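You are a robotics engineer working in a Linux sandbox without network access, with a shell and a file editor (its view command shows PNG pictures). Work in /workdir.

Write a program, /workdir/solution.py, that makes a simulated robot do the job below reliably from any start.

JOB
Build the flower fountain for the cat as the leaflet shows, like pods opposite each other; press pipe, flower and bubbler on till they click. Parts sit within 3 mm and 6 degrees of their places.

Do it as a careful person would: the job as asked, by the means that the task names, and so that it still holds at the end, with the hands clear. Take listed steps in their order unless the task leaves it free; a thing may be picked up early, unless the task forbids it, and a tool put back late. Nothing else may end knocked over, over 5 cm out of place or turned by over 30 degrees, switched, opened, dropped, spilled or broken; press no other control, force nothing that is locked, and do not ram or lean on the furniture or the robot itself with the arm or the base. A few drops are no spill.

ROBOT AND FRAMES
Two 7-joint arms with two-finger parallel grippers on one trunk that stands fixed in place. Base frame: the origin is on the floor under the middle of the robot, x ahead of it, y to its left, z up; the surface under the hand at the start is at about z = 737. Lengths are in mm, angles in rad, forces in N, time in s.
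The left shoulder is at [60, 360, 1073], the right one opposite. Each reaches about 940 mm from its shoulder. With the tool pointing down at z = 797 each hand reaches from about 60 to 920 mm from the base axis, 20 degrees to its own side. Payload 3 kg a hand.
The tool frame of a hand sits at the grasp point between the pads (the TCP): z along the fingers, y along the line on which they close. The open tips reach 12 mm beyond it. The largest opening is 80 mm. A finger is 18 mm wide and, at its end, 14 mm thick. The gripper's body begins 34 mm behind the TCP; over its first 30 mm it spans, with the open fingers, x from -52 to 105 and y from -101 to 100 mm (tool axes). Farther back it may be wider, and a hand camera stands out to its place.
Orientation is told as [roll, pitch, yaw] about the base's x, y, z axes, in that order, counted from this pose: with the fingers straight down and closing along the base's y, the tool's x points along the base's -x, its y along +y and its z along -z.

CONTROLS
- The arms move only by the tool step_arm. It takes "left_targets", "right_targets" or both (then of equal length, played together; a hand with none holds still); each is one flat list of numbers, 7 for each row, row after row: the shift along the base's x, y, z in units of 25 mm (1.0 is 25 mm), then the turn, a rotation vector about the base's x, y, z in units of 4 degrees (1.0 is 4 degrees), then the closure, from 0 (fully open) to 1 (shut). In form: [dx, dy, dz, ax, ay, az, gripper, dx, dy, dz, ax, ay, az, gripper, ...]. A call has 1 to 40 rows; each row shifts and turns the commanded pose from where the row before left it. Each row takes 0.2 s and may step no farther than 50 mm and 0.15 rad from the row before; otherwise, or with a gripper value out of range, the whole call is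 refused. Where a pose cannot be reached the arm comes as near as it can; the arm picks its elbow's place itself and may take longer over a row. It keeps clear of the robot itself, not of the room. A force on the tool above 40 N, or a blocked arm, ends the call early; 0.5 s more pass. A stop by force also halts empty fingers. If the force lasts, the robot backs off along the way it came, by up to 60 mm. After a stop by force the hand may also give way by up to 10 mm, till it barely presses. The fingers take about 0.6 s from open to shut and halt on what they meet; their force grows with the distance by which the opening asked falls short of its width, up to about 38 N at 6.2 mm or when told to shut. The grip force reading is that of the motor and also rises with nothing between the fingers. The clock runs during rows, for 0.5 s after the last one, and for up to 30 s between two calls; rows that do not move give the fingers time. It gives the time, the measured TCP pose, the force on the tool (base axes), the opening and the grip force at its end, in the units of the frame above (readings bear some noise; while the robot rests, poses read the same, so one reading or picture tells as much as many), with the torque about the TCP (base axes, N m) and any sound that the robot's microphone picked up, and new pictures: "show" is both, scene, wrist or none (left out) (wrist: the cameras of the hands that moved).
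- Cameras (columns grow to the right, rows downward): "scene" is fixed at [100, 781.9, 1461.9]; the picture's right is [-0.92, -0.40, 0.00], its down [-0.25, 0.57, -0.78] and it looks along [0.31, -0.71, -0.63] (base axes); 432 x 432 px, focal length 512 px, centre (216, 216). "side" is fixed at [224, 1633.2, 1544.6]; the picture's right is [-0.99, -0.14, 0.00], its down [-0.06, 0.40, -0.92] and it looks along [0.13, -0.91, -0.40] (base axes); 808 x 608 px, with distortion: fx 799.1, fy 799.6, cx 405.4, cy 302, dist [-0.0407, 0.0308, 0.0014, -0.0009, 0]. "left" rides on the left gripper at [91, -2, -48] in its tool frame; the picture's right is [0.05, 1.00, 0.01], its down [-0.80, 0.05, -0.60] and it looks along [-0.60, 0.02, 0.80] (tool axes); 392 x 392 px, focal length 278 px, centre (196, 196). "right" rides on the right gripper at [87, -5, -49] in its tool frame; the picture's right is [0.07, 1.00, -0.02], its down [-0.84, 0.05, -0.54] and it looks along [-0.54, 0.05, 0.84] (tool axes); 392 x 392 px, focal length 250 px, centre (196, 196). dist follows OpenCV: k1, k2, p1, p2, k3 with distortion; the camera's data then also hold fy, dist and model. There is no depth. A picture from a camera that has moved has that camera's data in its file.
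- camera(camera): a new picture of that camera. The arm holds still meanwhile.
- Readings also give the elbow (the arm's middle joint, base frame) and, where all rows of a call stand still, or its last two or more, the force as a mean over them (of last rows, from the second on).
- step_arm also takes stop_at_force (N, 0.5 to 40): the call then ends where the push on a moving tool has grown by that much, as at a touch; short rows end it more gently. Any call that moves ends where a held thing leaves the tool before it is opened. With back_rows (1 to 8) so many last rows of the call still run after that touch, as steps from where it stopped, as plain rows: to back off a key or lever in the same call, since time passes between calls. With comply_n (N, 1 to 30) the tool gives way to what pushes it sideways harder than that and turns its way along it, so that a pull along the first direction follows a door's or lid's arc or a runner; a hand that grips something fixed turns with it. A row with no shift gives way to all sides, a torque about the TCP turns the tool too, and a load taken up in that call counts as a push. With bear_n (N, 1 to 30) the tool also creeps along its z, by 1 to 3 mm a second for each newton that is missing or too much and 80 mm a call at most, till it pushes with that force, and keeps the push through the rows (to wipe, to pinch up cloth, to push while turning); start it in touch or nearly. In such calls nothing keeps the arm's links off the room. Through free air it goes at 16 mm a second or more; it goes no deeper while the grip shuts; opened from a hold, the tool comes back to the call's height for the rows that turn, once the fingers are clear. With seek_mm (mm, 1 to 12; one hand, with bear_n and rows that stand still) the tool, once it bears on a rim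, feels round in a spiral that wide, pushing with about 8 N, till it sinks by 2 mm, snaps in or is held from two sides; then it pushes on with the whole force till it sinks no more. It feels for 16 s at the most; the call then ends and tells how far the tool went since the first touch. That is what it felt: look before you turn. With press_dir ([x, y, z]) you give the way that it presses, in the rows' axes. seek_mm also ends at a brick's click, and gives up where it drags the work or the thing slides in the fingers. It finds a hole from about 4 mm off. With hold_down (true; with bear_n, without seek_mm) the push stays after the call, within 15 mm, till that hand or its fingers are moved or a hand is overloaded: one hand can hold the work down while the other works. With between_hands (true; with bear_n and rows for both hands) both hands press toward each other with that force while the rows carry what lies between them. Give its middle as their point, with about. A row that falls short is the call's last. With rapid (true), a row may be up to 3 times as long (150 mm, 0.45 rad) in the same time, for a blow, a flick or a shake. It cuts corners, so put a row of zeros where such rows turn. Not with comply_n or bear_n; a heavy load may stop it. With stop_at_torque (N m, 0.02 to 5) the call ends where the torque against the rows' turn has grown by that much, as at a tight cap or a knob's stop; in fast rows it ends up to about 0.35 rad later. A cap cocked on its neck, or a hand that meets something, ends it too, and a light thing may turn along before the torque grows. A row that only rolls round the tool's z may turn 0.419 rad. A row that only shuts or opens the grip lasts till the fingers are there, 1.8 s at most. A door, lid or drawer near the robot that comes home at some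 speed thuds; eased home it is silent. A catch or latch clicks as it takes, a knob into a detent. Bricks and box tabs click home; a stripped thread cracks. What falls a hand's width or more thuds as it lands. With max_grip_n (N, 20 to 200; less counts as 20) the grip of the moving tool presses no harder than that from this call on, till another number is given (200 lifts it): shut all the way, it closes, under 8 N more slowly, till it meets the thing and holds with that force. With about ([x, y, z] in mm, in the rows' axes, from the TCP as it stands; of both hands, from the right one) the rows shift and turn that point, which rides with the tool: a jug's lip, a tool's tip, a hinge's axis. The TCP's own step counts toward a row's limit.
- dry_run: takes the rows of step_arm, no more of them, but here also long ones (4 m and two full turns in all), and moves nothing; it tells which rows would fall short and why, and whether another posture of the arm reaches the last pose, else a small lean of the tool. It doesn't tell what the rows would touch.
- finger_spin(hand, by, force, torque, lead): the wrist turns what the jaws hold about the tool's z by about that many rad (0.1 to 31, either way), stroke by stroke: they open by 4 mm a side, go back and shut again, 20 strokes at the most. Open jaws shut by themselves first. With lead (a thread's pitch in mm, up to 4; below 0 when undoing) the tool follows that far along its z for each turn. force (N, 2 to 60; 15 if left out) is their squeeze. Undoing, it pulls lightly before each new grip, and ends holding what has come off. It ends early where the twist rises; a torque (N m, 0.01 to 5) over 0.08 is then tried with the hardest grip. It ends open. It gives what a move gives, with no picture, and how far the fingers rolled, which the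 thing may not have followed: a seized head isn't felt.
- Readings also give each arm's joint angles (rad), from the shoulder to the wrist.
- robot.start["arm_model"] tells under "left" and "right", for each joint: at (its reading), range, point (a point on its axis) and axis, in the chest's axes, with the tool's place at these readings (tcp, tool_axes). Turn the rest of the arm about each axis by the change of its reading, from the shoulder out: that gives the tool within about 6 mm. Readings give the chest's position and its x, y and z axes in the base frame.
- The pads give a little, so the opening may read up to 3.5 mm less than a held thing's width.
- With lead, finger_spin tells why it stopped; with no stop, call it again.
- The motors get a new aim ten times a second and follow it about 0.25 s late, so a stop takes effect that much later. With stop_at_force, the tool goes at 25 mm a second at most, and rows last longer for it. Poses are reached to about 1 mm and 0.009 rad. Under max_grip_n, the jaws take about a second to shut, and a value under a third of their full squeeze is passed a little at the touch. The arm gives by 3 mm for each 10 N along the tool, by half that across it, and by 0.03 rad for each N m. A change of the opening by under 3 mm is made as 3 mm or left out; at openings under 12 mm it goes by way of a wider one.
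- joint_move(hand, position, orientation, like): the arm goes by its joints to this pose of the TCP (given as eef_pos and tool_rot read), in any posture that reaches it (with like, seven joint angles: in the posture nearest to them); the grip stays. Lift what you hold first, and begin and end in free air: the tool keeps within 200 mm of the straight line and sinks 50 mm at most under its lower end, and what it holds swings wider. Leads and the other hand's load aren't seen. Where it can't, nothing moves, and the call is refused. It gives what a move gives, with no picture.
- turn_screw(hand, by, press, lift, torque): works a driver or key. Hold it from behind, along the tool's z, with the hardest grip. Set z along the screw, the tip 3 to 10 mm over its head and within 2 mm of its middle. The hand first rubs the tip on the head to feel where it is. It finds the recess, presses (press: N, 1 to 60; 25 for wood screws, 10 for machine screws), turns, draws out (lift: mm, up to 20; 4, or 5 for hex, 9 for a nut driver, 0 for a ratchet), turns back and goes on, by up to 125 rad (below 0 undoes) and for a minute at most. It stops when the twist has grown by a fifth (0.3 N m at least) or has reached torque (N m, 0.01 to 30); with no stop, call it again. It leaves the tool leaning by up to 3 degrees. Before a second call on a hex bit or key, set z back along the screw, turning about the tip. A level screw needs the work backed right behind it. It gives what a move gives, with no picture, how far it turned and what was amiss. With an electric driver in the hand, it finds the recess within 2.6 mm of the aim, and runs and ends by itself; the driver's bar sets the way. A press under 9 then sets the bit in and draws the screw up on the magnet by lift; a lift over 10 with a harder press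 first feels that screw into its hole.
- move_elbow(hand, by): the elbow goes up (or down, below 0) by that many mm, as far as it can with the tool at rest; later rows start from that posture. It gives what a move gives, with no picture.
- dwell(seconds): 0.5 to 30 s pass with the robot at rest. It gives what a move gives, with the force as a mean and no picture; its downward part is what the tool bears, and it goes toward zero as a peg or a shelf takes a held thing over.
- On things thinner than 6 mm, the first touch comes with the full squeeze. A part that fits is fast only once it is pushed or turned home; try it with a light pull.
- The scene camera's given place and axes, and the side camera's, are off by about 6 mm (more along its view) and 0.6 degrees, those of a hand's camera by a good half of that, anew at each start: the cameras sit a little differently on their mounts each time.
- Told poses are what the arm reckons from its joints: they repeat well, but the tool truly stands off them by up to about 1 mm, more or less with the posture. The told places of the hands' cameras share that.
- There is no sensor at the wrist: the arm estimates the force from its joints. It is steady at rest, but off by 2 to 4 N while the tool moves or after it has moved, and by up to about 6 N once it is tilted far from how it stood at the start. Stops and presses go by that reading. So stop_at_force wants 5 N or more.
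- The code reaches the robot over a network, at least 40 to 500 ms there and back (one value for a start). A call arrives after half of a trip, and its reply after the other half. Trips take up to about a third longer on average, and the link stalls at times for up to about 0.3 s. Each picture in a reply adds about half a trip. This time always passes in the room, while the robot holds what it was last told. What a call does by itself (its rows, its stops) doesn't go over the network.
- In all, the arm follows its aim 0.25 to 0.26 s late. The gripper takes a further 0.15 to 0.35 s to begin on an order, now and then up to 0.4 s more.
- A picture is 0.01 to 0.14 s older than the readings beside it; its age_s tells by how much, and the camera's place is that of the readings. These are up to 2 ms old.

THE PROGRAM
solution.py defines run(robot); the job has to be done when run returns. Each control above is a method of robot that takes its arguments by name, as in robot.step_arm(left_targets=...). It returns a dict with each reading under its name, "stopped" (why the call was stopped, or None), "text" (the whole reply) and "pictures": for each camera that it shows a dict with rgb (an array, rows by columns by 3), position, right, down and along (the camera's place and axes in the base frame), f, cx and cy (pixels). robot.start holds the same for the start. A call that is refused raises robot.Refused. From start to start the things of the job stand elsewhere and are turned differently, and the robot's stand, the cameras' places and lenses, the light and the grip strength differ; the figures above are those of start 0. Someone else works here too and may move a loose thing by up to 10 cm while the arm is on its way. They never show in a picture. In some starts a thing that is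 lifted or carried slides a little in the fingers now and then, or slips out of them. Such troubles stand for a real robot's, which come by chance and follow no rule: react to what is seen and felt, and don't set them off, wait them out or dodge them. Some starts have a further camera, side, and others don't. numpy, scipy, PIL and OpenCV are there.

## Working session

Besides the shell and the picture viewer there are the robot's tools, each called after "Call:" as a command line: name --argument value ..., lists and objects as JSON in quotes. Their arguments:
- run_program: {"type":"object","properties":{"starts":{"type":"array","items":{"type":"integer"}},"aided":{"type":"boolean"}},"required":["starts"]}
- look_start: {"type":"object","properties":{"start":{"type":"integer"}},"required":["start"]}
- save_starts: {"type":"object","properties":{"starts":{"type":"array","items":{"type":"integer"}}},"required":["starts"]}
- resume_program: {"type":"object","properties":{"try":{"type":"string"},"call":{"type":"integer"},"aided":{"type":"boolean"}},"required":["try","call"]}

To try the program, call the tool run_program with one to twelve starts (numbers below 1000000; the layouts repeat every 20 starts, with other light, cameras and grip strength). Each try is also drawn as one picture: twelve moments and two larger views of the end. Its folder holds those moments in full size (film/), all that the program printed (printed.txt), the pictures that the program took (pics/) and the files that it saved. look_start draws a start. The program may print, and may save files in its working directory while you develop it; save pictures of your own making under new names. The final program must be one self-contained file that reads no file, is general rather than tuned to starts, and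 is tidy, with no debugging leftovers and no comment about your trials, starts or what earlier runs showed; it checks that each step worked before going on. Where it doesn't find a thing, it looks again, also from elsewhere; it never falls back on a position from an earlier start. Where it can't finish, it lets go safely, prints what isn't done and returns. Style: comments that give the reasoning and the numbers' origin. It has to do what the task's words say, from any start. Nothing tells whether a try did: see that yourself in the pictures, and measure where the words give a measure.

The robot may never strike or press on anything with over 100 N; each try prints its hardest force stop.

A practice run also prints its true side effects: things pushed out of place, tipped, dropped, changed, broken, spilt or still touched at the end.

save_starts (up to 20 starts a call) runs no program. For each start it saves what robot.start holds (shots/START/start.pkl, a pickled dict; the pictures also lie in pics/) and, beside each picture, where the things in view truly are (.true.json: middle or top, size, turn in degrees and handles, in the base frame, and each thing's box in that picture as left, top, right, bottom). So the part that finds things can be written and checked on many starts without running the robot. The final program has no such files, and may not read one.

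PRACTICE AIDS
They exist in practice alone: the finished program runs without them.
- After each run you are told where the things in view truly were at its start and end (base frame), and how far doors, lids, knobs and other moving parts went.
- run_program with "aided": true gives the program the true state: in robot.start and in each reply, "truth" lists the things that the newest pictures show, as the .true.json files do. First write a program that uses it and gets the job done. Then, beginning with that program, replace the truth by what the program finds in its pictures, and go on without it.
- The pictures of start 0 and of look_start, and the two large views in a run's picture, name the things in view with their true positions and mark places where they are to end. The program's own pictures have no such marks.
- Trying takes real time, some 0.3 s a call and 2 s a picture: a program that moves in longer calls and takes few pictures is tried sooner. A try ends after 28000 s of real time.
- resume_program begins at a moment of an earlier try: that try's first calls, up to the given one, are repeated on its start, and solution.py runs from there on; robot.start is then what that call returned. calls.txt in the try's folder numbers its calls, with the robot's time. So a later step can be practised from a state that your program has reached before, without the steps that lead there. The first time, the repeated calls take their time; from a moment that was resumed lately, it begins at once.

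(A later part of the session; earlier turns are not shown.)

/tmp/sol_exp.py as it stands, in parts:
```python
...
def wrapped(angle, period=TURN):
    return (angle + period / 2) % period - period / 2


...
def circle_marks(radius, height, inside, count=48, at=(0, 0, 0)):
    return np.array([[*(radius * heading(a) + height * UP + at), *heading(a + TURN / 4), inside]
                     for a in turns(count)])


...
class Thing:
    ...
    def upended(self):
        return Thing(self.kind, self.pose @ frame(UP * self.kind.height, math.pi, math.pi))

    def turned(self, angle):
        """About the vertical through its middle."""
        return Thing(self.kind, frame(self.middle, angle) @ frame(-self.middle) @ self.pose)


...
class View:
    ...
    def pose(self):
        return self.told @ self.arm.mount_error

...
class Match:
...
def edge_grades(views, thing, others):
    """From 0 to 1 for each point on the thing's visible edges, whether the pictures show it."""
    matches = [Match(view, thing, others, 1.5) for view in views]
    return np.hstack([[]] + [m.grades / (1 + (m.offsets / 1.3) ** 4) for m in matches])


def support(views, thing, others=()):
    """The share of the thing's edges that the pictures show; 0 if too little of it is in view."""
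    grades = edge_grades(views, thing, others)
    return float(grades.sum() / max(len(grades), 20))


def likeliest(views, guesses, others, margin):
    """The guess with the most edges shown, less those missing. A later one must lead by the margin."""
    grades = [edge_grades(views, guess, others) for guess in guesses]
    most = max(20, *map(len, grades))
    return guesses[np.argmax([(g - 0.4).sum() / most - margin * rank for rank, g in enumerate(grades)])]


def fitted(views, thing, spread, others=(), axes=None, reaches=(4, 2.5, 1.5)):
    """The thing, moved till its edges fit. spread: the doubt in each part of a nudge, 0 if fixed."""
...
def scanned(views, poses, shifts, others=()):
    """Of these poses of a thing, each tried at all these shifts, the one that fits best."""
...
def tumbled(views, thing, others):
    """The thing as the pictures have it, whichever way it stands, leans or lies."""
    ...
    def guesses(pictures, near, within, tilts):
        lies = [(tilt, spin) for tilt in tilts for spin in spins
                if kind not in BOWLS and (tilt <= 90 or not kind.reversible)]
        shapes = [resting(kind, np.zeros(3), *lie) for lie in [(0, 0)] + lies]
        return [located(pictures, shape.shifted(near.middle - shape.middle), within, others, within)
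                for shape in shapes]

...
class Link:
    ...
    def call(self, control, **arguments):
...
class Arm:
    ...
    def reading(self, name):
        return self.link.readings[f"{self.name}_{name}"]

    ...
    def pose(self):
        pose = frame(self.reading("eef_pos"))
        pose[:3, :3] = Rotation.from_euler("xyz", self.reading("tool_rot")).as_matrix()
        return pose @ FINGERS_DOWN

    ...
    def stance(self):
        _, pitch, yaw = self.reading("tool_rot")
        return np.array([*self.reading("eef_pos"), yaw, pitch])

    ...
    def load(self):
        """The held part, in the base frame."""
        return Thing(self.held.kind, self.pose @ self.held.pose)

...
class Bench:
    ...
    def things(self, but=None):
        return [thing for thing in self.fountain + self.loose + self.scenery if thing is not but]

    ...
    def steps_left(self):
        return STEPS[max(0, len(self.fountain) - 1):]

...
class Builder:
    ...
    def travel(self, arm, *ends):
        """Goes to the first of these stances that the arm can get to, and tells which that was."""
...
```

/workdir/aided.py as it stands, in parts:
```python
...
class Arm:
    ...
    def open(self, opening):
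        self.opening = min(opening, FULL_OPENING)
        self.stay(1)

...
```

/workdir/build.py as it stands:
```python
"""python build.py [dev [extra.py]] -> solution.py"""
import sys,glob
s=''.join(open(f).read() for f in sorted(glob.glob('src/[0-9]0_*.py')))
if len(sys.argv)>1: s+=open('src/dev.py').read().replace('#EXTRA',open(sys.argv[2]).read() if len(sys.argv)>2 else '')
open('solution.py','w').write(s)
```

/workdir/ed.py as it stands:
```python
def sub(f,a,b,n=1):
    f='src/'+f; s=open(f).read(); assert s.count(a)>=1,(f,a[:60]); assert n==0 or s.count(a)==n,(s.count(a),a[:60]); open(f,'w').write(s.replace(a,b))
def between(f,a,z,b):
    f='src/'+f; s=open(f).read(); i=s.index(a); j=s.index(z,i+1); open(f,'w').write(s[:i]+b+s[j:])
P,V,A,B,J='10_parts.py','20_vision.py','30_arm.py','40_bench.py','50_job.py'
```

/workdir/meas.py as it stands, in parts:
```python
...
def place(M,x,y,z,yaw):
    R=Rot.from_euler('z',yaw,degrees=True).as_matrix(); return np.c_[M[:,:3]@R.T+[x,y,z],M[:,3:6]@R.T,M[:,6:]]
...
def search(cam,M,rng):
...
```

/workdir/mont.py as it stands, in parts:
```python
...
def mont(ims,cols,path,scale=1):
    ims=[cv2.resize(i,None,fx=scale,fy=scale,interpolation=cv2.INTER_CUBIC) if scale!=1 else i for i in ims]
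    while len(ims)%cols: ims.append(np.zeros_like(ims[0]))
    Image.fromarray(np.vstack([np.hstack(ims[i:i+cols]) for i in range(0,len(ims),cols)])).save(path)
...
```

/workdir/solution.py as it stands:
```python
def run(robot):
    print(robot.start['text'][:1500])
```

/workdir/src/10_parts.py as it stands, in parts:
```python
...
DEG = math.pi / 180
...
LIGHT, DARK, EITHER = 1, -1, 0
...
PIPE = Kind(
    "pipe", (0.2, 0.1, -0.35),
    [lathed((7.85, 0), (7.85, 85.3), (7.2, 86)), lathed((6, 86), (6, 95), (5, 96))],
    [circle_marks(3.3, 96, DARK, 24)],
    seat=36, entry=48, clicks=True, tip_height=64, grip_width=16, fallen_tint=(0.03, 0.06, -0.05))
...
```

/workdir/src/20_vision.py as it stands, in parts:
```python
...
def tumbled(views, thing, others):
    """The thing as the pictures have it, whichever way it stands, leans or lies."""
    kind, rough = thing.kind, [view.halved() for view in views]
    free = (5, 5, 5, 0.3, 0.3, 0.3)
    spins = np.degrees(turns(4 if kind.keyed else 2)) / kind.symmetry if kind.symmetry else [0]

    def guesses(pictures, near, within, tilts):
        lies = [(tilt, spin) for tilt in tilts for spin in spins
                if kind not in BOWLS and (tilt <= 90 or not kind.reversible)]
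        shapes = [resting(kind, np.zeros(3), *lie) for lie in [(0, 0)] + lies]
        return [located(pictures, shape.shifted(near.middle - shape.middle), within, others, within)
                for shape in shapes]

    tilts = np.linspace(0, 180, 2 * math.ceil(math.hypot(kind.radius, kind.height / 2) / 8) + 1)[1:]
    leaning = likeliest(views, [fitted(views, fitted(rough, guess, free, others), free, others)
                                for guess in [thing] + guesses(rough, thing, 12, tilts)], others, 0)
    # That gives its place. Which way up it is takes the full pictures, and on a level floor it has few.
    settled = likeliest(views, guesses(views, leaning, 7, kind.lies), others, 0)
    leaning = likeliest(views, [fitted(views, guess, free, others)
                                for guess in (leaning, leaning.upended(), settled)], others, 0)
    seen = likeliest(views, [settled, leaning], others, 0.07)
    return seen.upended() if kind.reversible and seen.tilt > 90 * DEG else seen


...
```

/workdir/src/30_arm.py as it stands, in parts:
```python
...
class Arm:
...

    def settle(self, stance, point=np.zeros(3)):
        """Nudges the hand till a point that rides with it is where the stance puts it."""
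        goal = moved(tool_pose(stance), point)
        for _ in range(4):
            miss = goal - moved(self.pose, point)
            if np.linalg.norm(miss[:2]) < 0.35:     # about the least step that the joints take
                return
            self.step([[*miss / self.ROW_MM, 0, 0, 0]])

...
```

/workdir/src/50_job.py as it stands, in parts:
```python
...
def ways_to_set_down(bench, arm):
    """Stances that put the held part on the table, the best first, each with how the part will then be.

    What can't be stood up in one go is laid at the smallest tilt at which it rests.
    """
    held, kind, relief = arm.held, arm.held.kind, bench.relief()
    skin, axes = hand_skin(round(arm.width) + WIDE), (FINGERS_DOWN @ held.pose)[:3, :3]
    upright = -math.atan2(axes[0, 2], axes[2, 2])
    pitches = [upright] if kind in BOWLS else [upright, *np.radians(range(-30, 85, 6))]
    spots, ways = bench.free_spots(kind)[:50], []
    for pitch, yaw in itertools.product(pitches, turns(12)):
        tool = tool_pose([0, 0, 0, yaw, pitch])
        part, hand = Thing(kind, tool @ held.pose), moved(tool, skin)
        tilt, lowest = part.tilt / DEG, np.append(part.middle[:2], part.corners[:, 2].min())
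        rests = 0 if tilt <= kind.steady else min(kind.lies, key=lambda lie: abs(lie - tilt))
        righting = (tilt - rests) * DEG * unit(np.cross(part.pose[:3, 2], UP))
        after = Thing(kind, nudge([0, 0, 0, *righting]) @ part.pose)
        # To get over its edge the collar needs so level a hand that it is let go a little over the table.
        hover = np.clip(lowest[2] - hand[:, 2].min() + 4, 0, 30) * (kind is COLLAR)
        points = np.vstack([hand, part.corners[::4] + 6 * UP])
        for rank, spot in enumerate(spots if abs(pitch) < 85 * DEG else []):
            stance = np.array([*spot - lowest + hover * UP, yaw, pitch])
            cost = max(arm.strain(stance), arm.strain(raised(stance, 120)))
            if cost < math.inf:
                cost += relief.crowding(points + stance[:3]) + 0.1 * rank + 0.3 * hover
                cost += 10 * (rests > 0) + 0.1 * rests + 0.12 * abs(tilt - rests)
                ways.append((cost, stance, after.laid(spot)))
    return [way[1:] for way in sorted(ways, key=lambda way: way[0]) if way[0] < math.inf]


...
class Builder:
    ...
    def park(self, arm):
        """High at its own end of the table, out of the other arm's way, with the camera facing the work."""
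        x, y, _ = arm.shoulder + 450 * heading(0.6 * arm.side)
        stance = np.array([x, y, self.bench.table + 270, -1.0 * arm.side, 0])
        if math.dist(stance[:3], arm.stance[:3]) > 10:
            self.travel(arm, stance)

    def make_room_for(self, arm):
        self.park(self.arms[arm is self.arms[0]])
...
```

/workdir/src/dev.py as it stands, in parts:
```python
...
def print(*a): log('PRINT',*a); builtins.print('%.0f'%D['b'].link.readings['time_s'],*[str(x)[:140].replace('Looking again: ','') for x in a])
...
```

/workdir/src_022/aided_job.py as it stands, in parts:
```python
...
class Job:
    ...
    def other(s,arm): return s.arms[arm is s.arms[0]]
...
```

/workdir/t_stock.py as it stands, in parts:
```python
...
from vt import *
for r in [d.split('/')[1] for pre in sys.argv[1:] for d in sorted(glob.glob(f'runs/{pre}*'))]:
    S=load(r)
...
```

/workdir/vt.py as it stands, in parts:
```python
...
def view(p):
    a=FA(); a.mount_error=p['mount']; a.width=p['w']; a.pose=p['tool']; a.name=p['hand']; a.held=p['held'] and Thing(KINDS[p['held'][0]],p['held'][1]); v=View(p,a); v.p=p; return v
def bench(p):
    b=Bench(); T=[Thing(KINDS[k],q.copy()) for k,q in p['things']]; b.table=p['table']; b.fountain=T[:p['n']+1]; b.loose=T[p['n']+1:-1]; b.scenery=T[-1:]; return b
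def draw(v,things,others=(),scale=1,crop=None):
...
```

View /workdir/v/m.png

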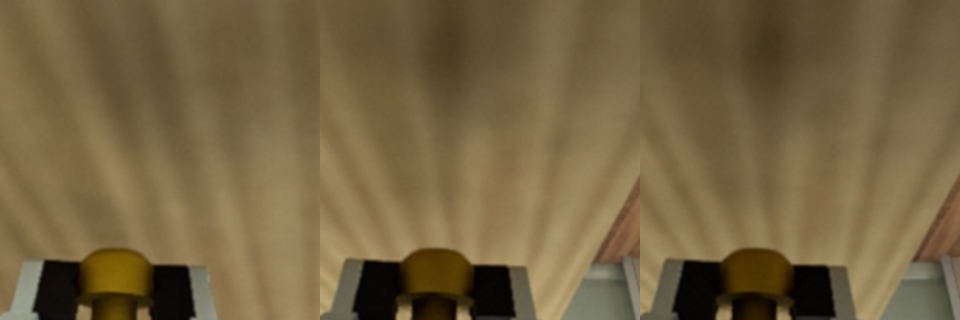

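```bash
cd /workdir && cat > e.py <<'E'
from ed import *
sub(A,'''    def settle(self, stance''','''    def unwind(self):
        """With the upper arm upright, its first and third joints wind up against each other."""
        turn, lean, roll, elbow, _, bend, twist = self.reading("joint angles")
        if abs(roll) > 0.8:
            self.link.call("joint_move", hand=self.name,
                           position=self.reading("eef_pos"), orientation=self.reading("tool_rot"),
                           like=[turn + roll, lean * math.cos(roll), 0, elbow, 0, bend, twist])

    def settle(self, stance''')
sub(J,'''        if math.dist(stance[:3], arm.stance[:3]) > 10:
            self.travel(arm, stance)
''','''        if math.dist(stance[:3], arm.stance[:3]) > 10:
            self.travel(arm, stance)
            arm.unwind()
''')
sub(J,"[upright, *np.radians(range(-30, 85, 6))]","[upright, *np.radians(range(-30, 85, 6)),\n        *(wrapped(upright + side * lie * DEG) for lie in kind.lies for side in (-1, 1))]")
E
python e.py
cat > a.py <<'E'
from vt import *
C=[]
for r in [d.split('/')[1] for pre in ('021','023','025') for d in sorted(glob.glob(f'runs/{pre}*'))]:
    A=load(r); idx=[i for i,p in enumerate(A) if p['tag']=='examine' and p['n']==3]; done=set()
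    for i in idx[::3]:
        b=bench(A[i+3]) if i+3<len(A) else None
        P=[x for x in b.loose if x.kind is PIPE and not x.level] if b else []
        if P and tuple(np.round(P[0].middle/20)) not in done:
            done.add(tuple(np.round(P[0].middle/20))); C.append((r,A[i]['t'],[view(p) for p in A[i:i+3]],P[0],b.things(P[0])))
old=PIPE.marks
for r,t,V,p,o in C:
    out=[]
    for extra in ([],[circle_marks(5.2,0,LIGHT,32)],[circle_marks(5.2,0,LIGHT,32),circle_marks(7.3,86,EITHER,32)]):
        PIPE.marks=np.vstack([old]+extra)
        G=[edge_grades(V,fitted(V,g,(5,5,5,.3,.3,.3),o),o) for g in (p,p.upended())]
        out.append('%.3f'%(((G[0]-.4).sum()-(G[1]-.4).sum())/len(G[0])))
    print(r,round(t),'%.2f'%support(V,p,o),*out)
E
python a.py
```

```text
021_start144 381 0.78 0.122 0.112 0.129
021_start146 757 0.00 nan nan nan
021_start149 903 0.62 0.096 0.123 0.132
021_start149 1151 0.00 nan nan nan
021_start149 1319 0.25 -0.045 0.012 -0.019
021_start149 1371 0.17 -0.007 0.004 -0.018
021_start149 1465 0.55 0.000 0.000 0.000
021_start149 1575 0.45 0.021 0.021 0.021
021_start149 1732 0.51 0.005 0.005 0.005
021_start149 1971 0.00 nan nan nan
023_start144 374 0.69 0.111 0.142 0.160
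023_start144 448 0.71 -0.095 -0.092 -0.080
023_start161 341 0.57 0.026 0.026 0.026
023_start161 425 0.59 0.046 0.123 0.146
023_start161 595 0.59 0.003 0.003 0.003
023_start161 686 0.74 0.138 0.113 0.140
023_start162 448 0.70 0.085 0.085 0.101
025_start167 405 0.61 0.086 0.065 0.045
025_start167 506 0.78 0.040 0.040 0.040
025_start168 468 0.58 0.043 0.048 0.034
025_start168 552 0.66 -0.062 -0.084 -0.089
025_start168 723 0.76 0.086 0.086 0.086
025_start171 442 0.62 0.116 0.114 0.124/workdir/a.py:16: RuntimeWarning: invalid value encountered in scalar divide
  out.append('%.3f'%(((G[0]-.4).sum()-(G[1]-.4).sum())/len(G[0])))
```

```bash
cd /workdir && cat > e.py <<'E'
from ed import *
sub(P,"[circle_marks(3.3, 96, DARK, 24)],","[circle_marks(3.3, 96, DARK, 24), circle_marks(5.2, 0, EITHER, 32)],")
sub(V,'''    settled = likeliest(views, guesses(views, leaning, 7, kind.lies), others, 0)
''','''    settled = likeliest(views, guesses(views, leaning, 7, kind.lies), others, 0)
    if not settled.level:
        swapped = fitted(views, settled.turned(math.pi), (5, 5, 5, 0, 0, 0.2), others)
        settled = likeliest(views, [settled, swapped], others, 0)
''')
E
python e.py
cat > a.py <<'E'
from vt import *
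I=[]
for r,t in (('023_start144',455),('025_start168',562),('025_start168',478),('025_start167',516)):
    S=[p for p in load(r) if p['tag']=='examine' and p['t']<t+1.5][-3:]
    V=[view(p) for p in S]; b=bench(S[0]); part=[x for x in b.loose if x.kind is b.steps_left[0]][0]
    o=b.things(part); s=tumbled(V,part,o); print(r,[round(p['t']) for p in S],s.middle,s.tilt/DEG,b.table,support(V,s,o))
    I+=[draw(v,[s],o,1.5,220) for v in V]
mont(I,6,'v/m.png')
E
python a.py
```

```text
023_start144 [448, 452, 456] [472.5  -2.2 746. ] 89.99999999999999 737.2483370543549 0.7990243458463133
025_start168 [552, 556, 560] [544.3  29.4 739.7] 89.99999999999999 731.5791611378979 0.7848790092211796
025_start168 [468, 471, 475] [754.2 -78.7 740.4] 89.99999999999999 731.5791611378979 0.6273276996684869
025_start167 [506, 511, 515] [389.8 -60.9 750.5] 89.99999999999999 742.6518418923381 0.7805545227771438
```

View /workdir/v/m.png

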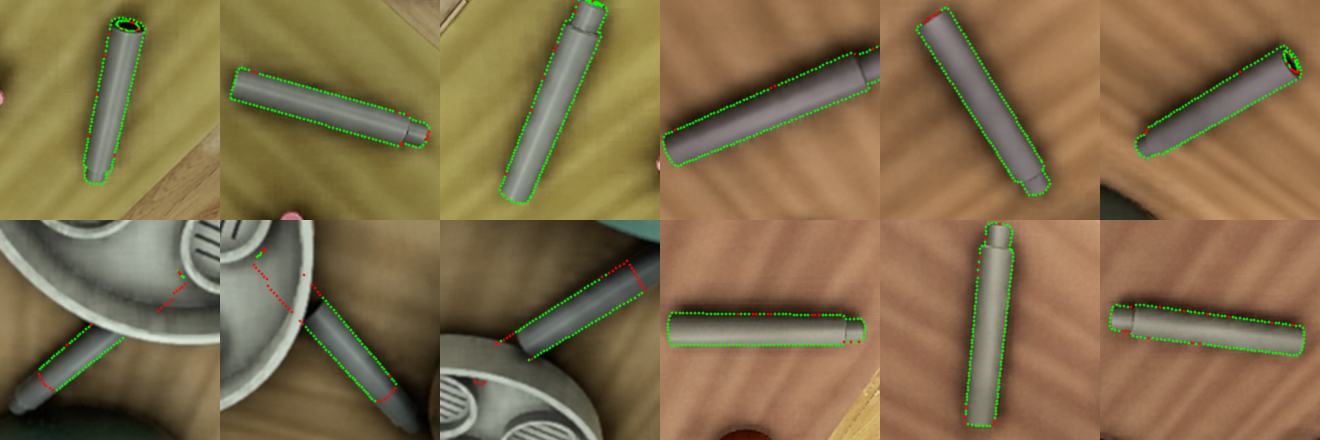

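```bash
cd /workdir && cat > e.py <<'E'
from ed import *
sub(V,'''    # That gives its place.''','''    if kind is PIPE:        # its long sides fit anywhere along it
        leaning = scanned(views, [leaning], np.outer(np.arange(-40, 41), leaning.pose[:3, 2]), others)
    # That gives its place.''')
E
python e.py; sed -i "s/for r,t in .*/for r,t in (('025_start168',478),('023_start162',456),('023_start161',432)):/; s/support(V,s,o))/support(V,s,o),terr(s,S[1]['truth']))/" a.py; python a.py; python build.py; awk '{l=length($0); if(l>100)a++; if(l>110)b++; if(l>115)c++} END{print NR,a,b,c}' solution.py; python -m pyflakes solution.py 2>&1 | head -3
```

```text
025_start168 [468, 471, 475] [764.  -57.5 740.4] 89.99999999999999 731.5791611378979 0.7262255421076861 pipe err [ -3.  -10.5   1.4] dyaw 0.0 tilt 90/90
023_start162 [448, 452, 457] [ 575.4 -453.3  752.6] 96.29474816911565 741.4526082572977 0.6965589467773942 pipe err [-0.6 -0.3 -0.4] dyaw 0.0 tilt 96/96
023_start161 [425, 429, 432] [ 583.4 -243.1  772.2] 115.13002540003806 735.9860214011136 0.639898201602556 pipe err [0.4 0.9 0.2] dyaw 0.0 tilt 115/115
1800 95 10 1
python3.13: No module named pyflakes
```

```bash
cd /workdir && cat > lint.py <<'E'
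import ast,re,collections
s=open('solution.py').read(); T=ast.parse(s)
use=collections.Counter([n.id for n in ast.walk(T) if isinstance(n,ast.Name) and isinstance(n.ctx,ast.Load)]+[n.attr for n in ast.walk(T) if isinstance(n,ast.Attribute) and isinstance(n.ctx,ast.Load)])
for n in ast.walk(T):
    if isinstance(n,(ast.FunctionDef,ast.ClassDef)) and not use[n.name] and not n.name.startswith('__'): print('unused def',n.name)
    if isinstance(n,(ast.Import,ast.ImportFrom)):
        for a in n.names:
            if not use[a.asname or a.name]: print('unused import',a.name)
    if isinstance(n,ast.Name) and isinstance(n.ctx,ast.Store) and not use[n.id] and n.id!='_': print('unused',n.id,n.lineno)
    if isinstance(n,ast.Attribute) and isinstance(n.ctx,ast.Store) and not use[n.attr]: print('unused attr',n.attr)
    if isinstance(n,ast.FunctionDef):
        L={x.id for x in ast.walk(n) if isinstance(x,ast.Name) and isinstance(x.ctx,ast.Load)}
        for x in ast.walk(n):
            if isinstance(x,ast.Name) and isinstance(x.ctx,ast.Store) and x.id not in L and x.id!='_': print('unused local',x.id,x.lineno)
        for a in n.args.args:
            if a.arg not in L and a.arg!='self': print('unused arg',a.arg,n.name)
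        if n.end_lineno-n.lineno>=9 and not ast.get_docstring(n): print('no doc',n.name,n.end_lineno-n.lineno)
        if n.end_lineno-n.lineno>=30: print('long',n.name,n.end_lineno-n.lineno)
for i,l in enumerate(s.split('\n'),1):
    if len(l)>110: print(i,len(l),l.strip()[:60])
E
python lint.py; grep -n "support(" solution.py | cut -c1-150
```

```text
long plans 30
no doc __init__ 11
long proposals 32
no doc __init__ 10
no doc find_bowl 20
no doc find_bowls 13
no doc find_small_part 12
no doc find_small_parts 10
no doc calibrate 11
long pick_up 35
long insert 43
no doc build 19
609 113 cells = np.array([[self.CELL, 0, 0], [0, self.CELL, 0], offs
636 111 return cv2.filter2D(likeness, -1, np.float32(stencil) / sten
1155 115 views = best_views(chart.views, resting(kind, np.append(self
1207 117 found = [proposal for shape in shapes for proposal in chart.
1253 111 """The hold once the pads have centred the part and turned t
1297 111 for pitch, depth, aside in itertools.product(np.radians((-20
1303 112 stays = max(by_its_ends * TURN / 4, abs(wrapped(pitch - slop
1336 112 place_cost = cost(arm, place, kind.grip_width + NARROW) + 0.
1468 111 stance = stance_to_see(point, like[3] + twist, pitch, distan
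1507 113 stances.append(self.clear_stance(stance_to_see(bowl.middle, 
449:def support(views, thing, others=()):
526:    if support([view], seen, others) < 0.52:
712:                   if reach < 12 or support([view], seen) > 0.7]
715:    agreed = [support([view], seen) > 0.7 for view, index, seen in sightings if index == 0]
1150:                if support([view], seen, others) > best_support:
1151:                    best, best_support = seen, support([view], seen, others)
1157:            if support(views, seen, self.fountain) > best_support:
1168:        guesses.sort(key=lambda guess: -support(rough, guess))
1218:                merit = support(nearest, seen, large) + peak - 0.3 * refuted
1555:        if support(views, seen, others) < 0.5 or not bench.plausible(seen, part):
1598:        if support([near], seen, others) < 0.25:    # bare wood gives up to 0.2
1656:            if support([view], fitted([view], bowl, (2, 2, 2, 0, 0, 0.02), others), others) < 0.45:
1695:            if support(views, seen, others) < 0.5 or math.dist(seen.foot, part.foot) > 3:
```

```bash
cd /workdir && cat > a.py <<'E'
import glob,re,collections,numpy as np
R=collections.defaultdict(list)
for f in sorted(glob.glob('runs/01[79]*/log.txt')+glob.glob('runs/02[0-5]*/log.txt')):
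    for l in open(f):
        m=re.search(r'SUP (\w+) ([\d.]+) (.*?) (err|at) \[(.*?)\]',l)
        if m:
            e=np.linalg.norm(np.array(m[5].split(),float)[:2]) if m[4]=='err' else -1
            R[m[1],'true' if 0<=e<5 else 'false' if e>15 else 'mid' if e>0 else 'unk'].append((float(m[2]),m[3][:6],f[5:8]+f[14:17]))
for k,v in sorted(R.items()):
    v.sort(); print(k,len(v),' '.join('%.2f:%s:%s'%x for x in (v[:5] if k[1] in('true','unk') else v[-5:])))
E
python a.py
```

```text
('check_hold', 'mid') 3 0.53:foam b:017103 0.54:pipe:021144 0.55:foam b:019136
('check_hold', 'true') 1266 0.17:foam b:021145 0.19:charco:019132 0.19:drinki:017104 0.21:foam b:020117 0.21:resin :020141
('check_hold', 'unk') 24 0.57:pipe:021145 0.58:pipe:021145 0.59:pipe:021145 0.67:bubble:020117 0.71:bubble:021145
('confirm', 'true') 1243 0.60:leaf c:023165 0.61:leaf c:023165 0.63:charco:020141 0.63:charco:022157 0.63:charco:023163
('confirm', 'unk') 18 0.81:foam b:021145 0.81:foam b:021145 0.81:foam b:021145 0.84:leaf c:021145 0.84:leaf c:021145
('examine', 'false') 28 0.64:pipe:020112 0.65:pipe:020112 0.74:pipe:021149 0.81:pipe:021149 0.81:pipe:021149
('examine', 'mid') 10 0.62:pipe:020112 0.63:pipe:020112 0.64:pipe:020112 0.65:pipe:020112 0.75:pump:021143
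('examine', 'true') 298 0.46:pipe:021149 0.55:leaf c:023165 0.58:pipe:023162 0.59:pipe:023161 0.59:pipe:023162
('examine', 'unk') 33 0.62:leaf c:023165 0.75:bubble:023163 0.79:bubble:023149 0.80:bubble:023148 0.80:bubble:023148
('insert', 'true') 628 0.46:basin:020141 0.57:filter:020119 0.62:basin:020141 0.63:basin:017109 0.64:basin:020118
('insert', 'unk') 6 0.86:basin:021145 0.90:filter:020117 0.91:drinki:020113 0.93:filter:020113 0.95:drinki:020117
('pick_up', 'false') 16 0.40:resin :020118 0.47:pipe:020112 0.47:pipe:021149 0.51:pipe:020112 0.58:pipe:025168
('pick_up', 'mid') 11 0.57:pipe:020112 0.60:pipe:020112 0.60:pump:021143 0.67:pipe:020112 0.92:pump:021143
('pick_up', 'true') 1392 0.00:bubble:023149 0.01:bubble:023149 0.33:resin :020117 0.43:resin :020117 0.46:bubble:023160
('pick_up', 'unk') 62 0.42:leaf c:023165 0.50:bubble:021144 0.62:bubble:023149 0.66:bubble:021144 0.67:bubble:021144
('sight_fountain', 'true') 686 0.48:filter:020119 0.50:basin:020119 0.50:filter:020119 0.50:filter:020119 0.51:filter:020119
('sight_fountain', 'unk') 12 0.82:basin:020113 0.89:basin:020117 0.89:filter:020117 0.90:filter:020113 0.92:drinki:020113
('sighted', 'false') 4 0.13:resin :025166 0.29:pipe:021149 0.52:pipe:021149 0.55:pipe:025168
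('sighted', 'mid') 2 0.78:pump:021143 0.98:pump:021143
('sighted', 'true') 1361 0.55:pipe:025166 0.59:pipe:023161 0.60:filter:021143 0.60:pipe:025171 0.62:pipe:025167
('sighted', 'unk') 30 0.72:filter:021145 0.78:pipe:023144 0.80:bubble:023149 0.80:pipe:023144 0.81:pipe:023144
```

```bash
cd /workdir && wc -l src/*.py && cat src/10_parts.py && cat ed.py build.py lint.py
```

```text
   274 src/10_parts.py
   447 src/20_vision.py
   332 src/30_arm.py
   183 src/40_bench.py
   564 src/50_job.py
   197 src/aided_job.py
    62 src/dev.py
  2059 total
"""Builds the cat's flower fountain in the order of its leaflet.

The hand cameras are first calibrated on the basin. Then, part by part: look at
the fountain, look at the part, grip it, check how it sits in the fingers, feel
it into its seat, and look whether it is there. Lengths are in mm, angles in rad.
"""
import copy
import functools
import itertools
import math
import re
from dataclasses import dataclass, field, replace

import cv2
import numpy as np
from scipy.optimize import least_squares
from scipy.spatial import ConvexHull
from scipy.spatial.transform import Rotation

TURN = 2 * math.pi
DEG = math.pi / 180
UP = np.array([0.0, 0.0, 1.0])


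class Setback(Exception):
    """A step did not work out; it may be tried again after a new look."""

    def __init__(self, message, upset=None):
        super().__init__(message)
        self.upset = upset      # a part that may have fallen over, as it was last known


# ---------------------------------------------------------------- geometry

def frame(at=(0, 0, 0), yaw=0.0, pitch=0.0, spin=0.0):
    """A 4 x 4 pose: spun about its own z, pitched about y, then turned about z."""
    pose = np.eye(4)
    pose[:3, :3] = Rotation.from_euler("ZYZ", [yaw, pitch, spin]).as_matrix()
    pose[:3, 3] = at
    return pose


def moved(pose, points):
    return points @ pose[:3, :3].T + pose[:3, 3]


def wrapped(angle, period=TURN):
    return (angle + period / 2) % period - period / 2


def unit(vectors):
    return vectors / np.maximum(np.linalg.norm(vectors, axis=-1, keepdims=True), 1e-9)


def heading(angle):
    return np.array([math.cos(angle), math.sin(angle), 0.0])


def turns(count, first=0.0):
    return first + np.arange(count) * TURN / count


def lathed(*profile, sides=32):
    """Corners of a convex turned body, from the (radius, height) pairs of its profile."""
    return np.array([r * heading(a) + z * UP for r, z in profile for a in turns(sides)])


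def block(xs, ys, zs):
    return np.array([(x, y, z) for x in xs for y in ys for z in zs], float)


def cushion(half_x, half_y, height, rounding):
    """Corners of a block with rounded edges."""
    core = block((-half_x, half_x), (-half_y, half_y), (0, height))
    octant = unit(block((0, 1), (0, 1), (0, 1))[1:])
    return np.vstack([c + np.sign(c - core.mean(0)) * rounding * (octant - 1) for c in core])


def wall(inner, outer, low, high, pieces=24):
    """A round wall, cut into convex pieces."""
    return [np.array([r * heading(a + step) + z * UP for r in (inner, outer)
                      for z in (low, high) for step in (0, TURN / pieces)])
            for a in turns(pieces)]


def rosette(count, middle, length, width, low, high):
    """Leaves or petals: flat ovals round the axis, the first one along x."""
    oval = lathed((1, low), (1, high), sides=16) * [length / 2, width / 2, 1] + [middle, 0, 0]
    return [moved(frame(yaw=a), oval) for a in turns(count)]


# A mark is a row of: point on a crisp edge, the edge's direction (anticlockwise
# from above), and whether the inner side is the lighter one.
LIGHT, DARK, EITHER = 1, -1, 0


def circle_marks(radius, height, inside, count=48, at=(0, 0, 0)):
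    return np.array([[*(radius * heading(a) + height * UP + at), *heading(a + TURN / 4), inside]
                     for a in turns(count)])


def oblong_marks(x0, x1, half_width, height, inside, spacing=3.5):
    corners = block((x0, x1), (-half_width, half_width), (height,))[[0, 2, 3, 1]]
    rows = []
    for start, end in zip(corners, np.roll(corners, -1, axis=0)):
        length = np.linalg.norm(end - start)
        along = (end - start) / length
        for s in np.linspace(3, length - 3, int(length / spacing)):
            rows.append([*(start + s * along), *along, inside])
    return np.array(rows)


# ------------------------------------------------------------------- parts
# Sizes are those of the kit, measured in calibrated close-ups. Each part's
# origin is the middle of its foot, with z up as it sits in the fountain.

@dataclass(eq=False)
class Kind:
    name: str
    tint: tuple                 # warmth, greenness, and lightness against the table
    solids: list                # convex pieces, as arrays of corners
    marks: list = field(default_factory=list)
    symmetry: int = 0           # it looks the same this often in a turn; 0 if round
    keyed: bool = False         # its seat takes it at those turns only
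    reversible: bool = False    # it is the same upside down
    seat: float = 0.0           # height of its foot over the table when built in
    entry: float = 0.0          # height of its foot where it first meets its guide
    clicks: bool = False
    tip_height: float = 0.0     # of the fingertips over its foot: clear of its seat's rim
    grip_width: float = 0.0
    grip_sides: int = 24        # the fingers can close on it at this many turns
    leans: tuple = (0, 15, -15, 30, 45)     # of the hand against its axis, degrees
    lies: tuple = (90,)         # its tilts when it has fallen over, degrees
    steady: float = 5.0         # let go at a tilt up to this, it falls onto its foot
    fallen_tint: tuple = None   # if it is glossy: it then mirrors the lamps, not the table

    def __post_init__(self):
        self.marks = np.vstack(self.marks) if self.marks else np.zeros((0, 7))
        self.corners = np.vstack(self.solids)
        self.faces = [np.unique(ConvexHull(s).equations.round(5), axis=0) for s in self.solids]
        self.radius = np.hypot(*self.corners[:, :2].T).max()
        self.height = self.corners[:, 2].max()


WHITE, WOOD = (0.1, 0.1, 0.25), (0.55, 0.2, 0.0)
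FOAM_BAY = 36.8         # from the basin's middle to that of a foam bay
CUPS = [48 * heading(a) for a in turns(4, TURN / 8)]    # in the carrier
PIPE_TOP = 132          # over the table, once the pipe is on the pump
PIPE_PLATE = 8          # thickness of the plate on which the pipe is laid out

BASIN = Kind(
    "basin", (-0.25, 0.4, -0.1),
    wall(80, 86, 0, 52) + [lathed((80, 0), (80, 6)), block((-50.8, 50.8), (-22, 22), (6, 13.6))],
    [circle_marks(85.5, 51.5, EITHER, 80), circle_marks(79.6, 50.7, DARK, 80),
     oblong_marks(-50.8, 50.8, 22, 14.2, LIGHT), oblong_marks(-22.5, 22.5, 17.5, 13, DARK),
     oblong_marks(27.3, 46.3, 17.5, 13, DARK), oblong_marks(-46.3, -27.3, 17.5, 13, DARK)],
    symmetry=2)
PUMP = Kind(
    "pump", (0.1, 0.05, -1.0),
    [cushion(21.8, 16.8, 29.8, 2), lathed((5, 30), (5, 40.5), (3.8, 42))],
    symmetry=2, keyed=True, seat=6, entry=14.6, tip_height=12, grip_width=34, grip_sides=2, steady=28)
FOAM = Kind(
    "foam block", (-1.0, 0.2, -0.3), [cushion(9, 17, 28.2, 2)], reversible=True,
    symmetry=2, keyed=True, seat=6, entry=14.6, tip_height=11.5, grip_width=34, grip_sides=2, steady=23)
PIPE = Kind(
    "pipe", (0.2, 0.1, -0.35),
    [lathed((7.85, 0), (7.85, 85.3), (7.2, 86)), lathed((6, 86), (6, 95), (5, 96))],
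    [circle_marks(3.3, 96, DARK, 24), circle_marks(5.2, 0, EITHER, 32)],
    seat=36, entry=48, clicks=True, tip_height=64, grip_width=16, fallen_tint=(0.03, 0.06, -0.05))
# The pipe comes 54 mm out of the seated carrier's hub, more than fits under the
# palm, so the hand leans far enough for the pipe to pass on the camera's side.
CARRIER = Kind(
    "filter carrier", WHITE,
    wall(81.6, 85, 7, 34) + [lathed((79, 0), (82, 7), (82, 10)), lathed((15, 10), (15, 33))]
    + [cup + lathed((24, 10), (24, 18)) for cup in CUPS],
    [circle_marks(8.7, 33.3, DARK), circle_marks(15, 33, EITHER),
     circle_marks(85.1, 33.5, LIGHT, 80)]
    + [circle_marks(20.6, 17, DARK, 32, cup) for cup in CUPS]
    + [circle_marks(24, 18.7, LIGHT, 32, cup) for cup in CUPS],
    symmetry=4, seat=45, entry=PIPE_TOP, tip_height=16, grip_width=30, grip_sides=4, leans=(43,))
POD = dict(solids=[lathed((18.8, 0), (19.9, 1), (19.9, 21), (18.8, 22))],
           seat=55, entry=64, tip_height=11.5, grip_width=40, reversible=True, steady=42)
CHARCOAL = Kind("charcoal pod", (0.2, 0.1, -0.7), **POD)
RESIN = Kind("resin pod", (1.1, -0.05, 0.0), **POD)
DISH = Kind(
    "drinking dish", WHITE,
    wall(85, 89, 7, 20) + [lathed((80, 0), (85, 7), (85, 10)), lathed((14, 10), (14, 30))],
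    [circle_marks(8.6, 30, DARK), circle_marks(85.5, 19.8, DARK, 80),
     circle_marks(89, 20, LIGHT, 80)]
    + [circle_marks(2, 10.1, DARK, 8, 68 * heading(a)) for a in turns(24)],
    symmetry=24, seat=72, entry=PIPE_TOP, tip_height=19, grip_width=28, leans=(0, 15, 30, 40))
COLLAR = Kind(
    "leaf collar", (0.05, 1.3, -0.6), [lathed((12.5, 0), (12.5, 17))] + rosette(5, 18.8, 17, 12.3, 5, 7.4),
    [circle_marks(8.4, 17, DARK), circle_marks(12.5, 17, LIGHT)],
    symmetry=5, seat=102, entry=PIPE_TOP, tip_height=10, grip_width=25, grip_sides=20,
    lies=(180,), steady=80)
FLOWER = Kind(
    "flower", (0.35, -0.6, 0.1), [lathed((11, 0), (11, 22))] + rosette(8, 18.3, 18.3, 12.4, 17.2, 19.7),
    [circle_marks(6.2, 21, DARK), circle_marks(11, 22, LIGHT)],
    symmetry=8, seat=122, entry=PIPE_TOP, clicks=True, tip_height=7, grip_width=55, grip_sides=8,
    lies=(48, 180), steady=30)
BUBBLER = Kind(
    "bubbler", (1.25, 0.95, 0.0),
    [lathed((5, 0), (6, 1), (6, 7.5)), lathed((10.5, 7.5), (10.5, 16.5), (7.5, 20), (3, 21.2))],
    [circle_marks(5.3, 0, EITHER, 32)],
    seat=136, entry=144, clicks=True, tip_height=11.2, grip_width=21, lies=(57, 90, 127, 180), steady=9)

BOWLS = (BASIN, CARRIER, DISH)      # large, and known by their marks alone
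# The leaflet's panels 2 to 9.
STEPS = [PUMP, FOAM, FOAM, PIPE, CARRIER, CHARCOAL, RESIN, CHARCOAL, RESIN,
         DISH, COLLAR, FLOWER, BUBBLER]

# The leaflet's stand: a wedge whose front edge lies on the table along y.
LEAFLET = Kind("leaflet", WHITE, [np.array(
    [(x, y, z) for y in (-210, 210) for x, z in ((0, 0), (193, 0), (186, 265))], float)])


@dataclass(eq=False)
class Thing:
    kind: Kind
    pose: np.ndarray

    @property
    def foot(self):
        return self.pose[:3, 3]

    @property
    def middle(self):
        return moved(self.pose, UP * self.kind.height / 2)

    @property
    def yaw(self):
        return math.atan2(self.pose[1, 0], self.pose[0, 0])

    @property
    def tilt(self):
        return math.acos(np.clip(self.pose[2, 2], -1, 1))

    @property
    def level(self):
        return math.sin(self.tilt) < 0.05

    @property
    def tint(self):
        lies = self.kind.fallen_tint and self.tilt > 45 * DEG
        return np.array(self.kind.fallen_tint if lies else self.kind.tint)

    @property
    def corners(self):
        return moved(self.pose, self.kind.corners)

    @property
    def solids(self):
        return [moved(self.pose, solid) for solid in self.kind.solids]

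    def shifted(self, shift):
        return Thing(self.kind, frame(shift) @ self.pose)

    def laid(self, point):
        """On a level floor, with its middle over that point of it."""
        return self.shifted(point - [*self.middle[:2], self.corners[:, 2].min()])

    def upended(self):
        return Thing(self.kind, self.pose @ frame(UP * self.kind.height, math.pi, math.pi))

    def turned(self, angle):
        """About the vertical through its middle."""
        return Thing(self.kind, frame(self.middle, angle) @ frame(-self.middle) @ self.pose)


def resting(kind, point, tilt=0.0, spin=0.0):
    return Thing(kind, frame(pitch=tilt * DEG, spin=spin * DEG)).laid(point)


def sub(f,a,b,n=1):
    f='src/'+f; s=open(f).read(); assert s.count(a)>=1,(f,a[:60]); assert n==0 or s.count(a)==n,(s.count(a),a[:60]); open(f,'w').write(s.replace(a,b))
def between(f,a,z,b):
    f='src/'+f; s=open(f).read(); i=s.index(a); j=s.index(z,i+1); open(f,'w').write(s[:i]+b+s[j:])
P,V,A,B,J='10_parts.py','20_vision.py','30_arm.py','40_bench.py','50_job.py'
"""python build.py [dev [extra.py]] -> solution.py"""
import sys,glob
s=''.join(open(f).read() for f in sorted(glob.glob('src/[0-9]0_*.py')))
if len(sys.argv)>1: s+=open('src/dev.py').read().replace('#EXTRA',open(sys.argv[2]).read() if len(sys.argv)>2 else '')
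open('solution.py','w').write(s)
import ast,re,collections
s=open('solution.py').read(); T=ast.parse(s)
use=collections.Counter([n.id for n in ast.walk(T) if isinstance(n,ast.Name) and isinstance(n.ctx,ast.Load)]+[n.attr for n in ast.walk(T) if isinstance(n,ast.Attribute) and isinstance(n.ctx,ast.Load)])
for n in ast.walk(T):
    if isinstance(n,(ast.FunctionDef,ast.ClassDef)) and not use[n.name] and not n.name.startswith('__'): print('unused def',n.name)
    if isinstance(n,(ast.Import,ast.ImportFrom)):
        for a in n.names:
            if not use[a.asname or a.name]: print('unused import',a.name)
    if isinstance(n,ast.Name) and isinstance(n.ctx,ast.Store) and not use[n.id] and n.id!='_': print('unused',n.id,n.lineno)
    if isinstance(n,ast.Attribute) and isinstance(n.ctx,ast.Store) and not use[n.attr]: print('unused attr',n.attr)
    if isinstance(n,ast.FunctionDef):
        L={x.id for x in ast.walk(n) if isinstance(x,ast.Name) and isinstance(x.ctx,ast.Load)}
        for x in ast.walk(n):
            if isinstance(x,ast.Name) and isinstance(x.ctx,ast.Store) and x.id not in L and x.id!='_': print('unused local',x.id,x.lineno)
        for a in n.args.args:
            if a.arg not in L and a.arg!='self': print('unused arg',a.arg,n.name)
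        if n.end_lineno-n.lineno>=9 and not ast.get_docstring(n): print('no doc',n.name,n.end_lineno-n.lineno)
        if n.end_lineno-n.lineno>=30: print('long',n.name,n.end_lineno-n.lineno)
for i,l in enumerate(s.split('\n'),1):
    if len(l)>110: print(i,len(l),l.strip()[:60])
```

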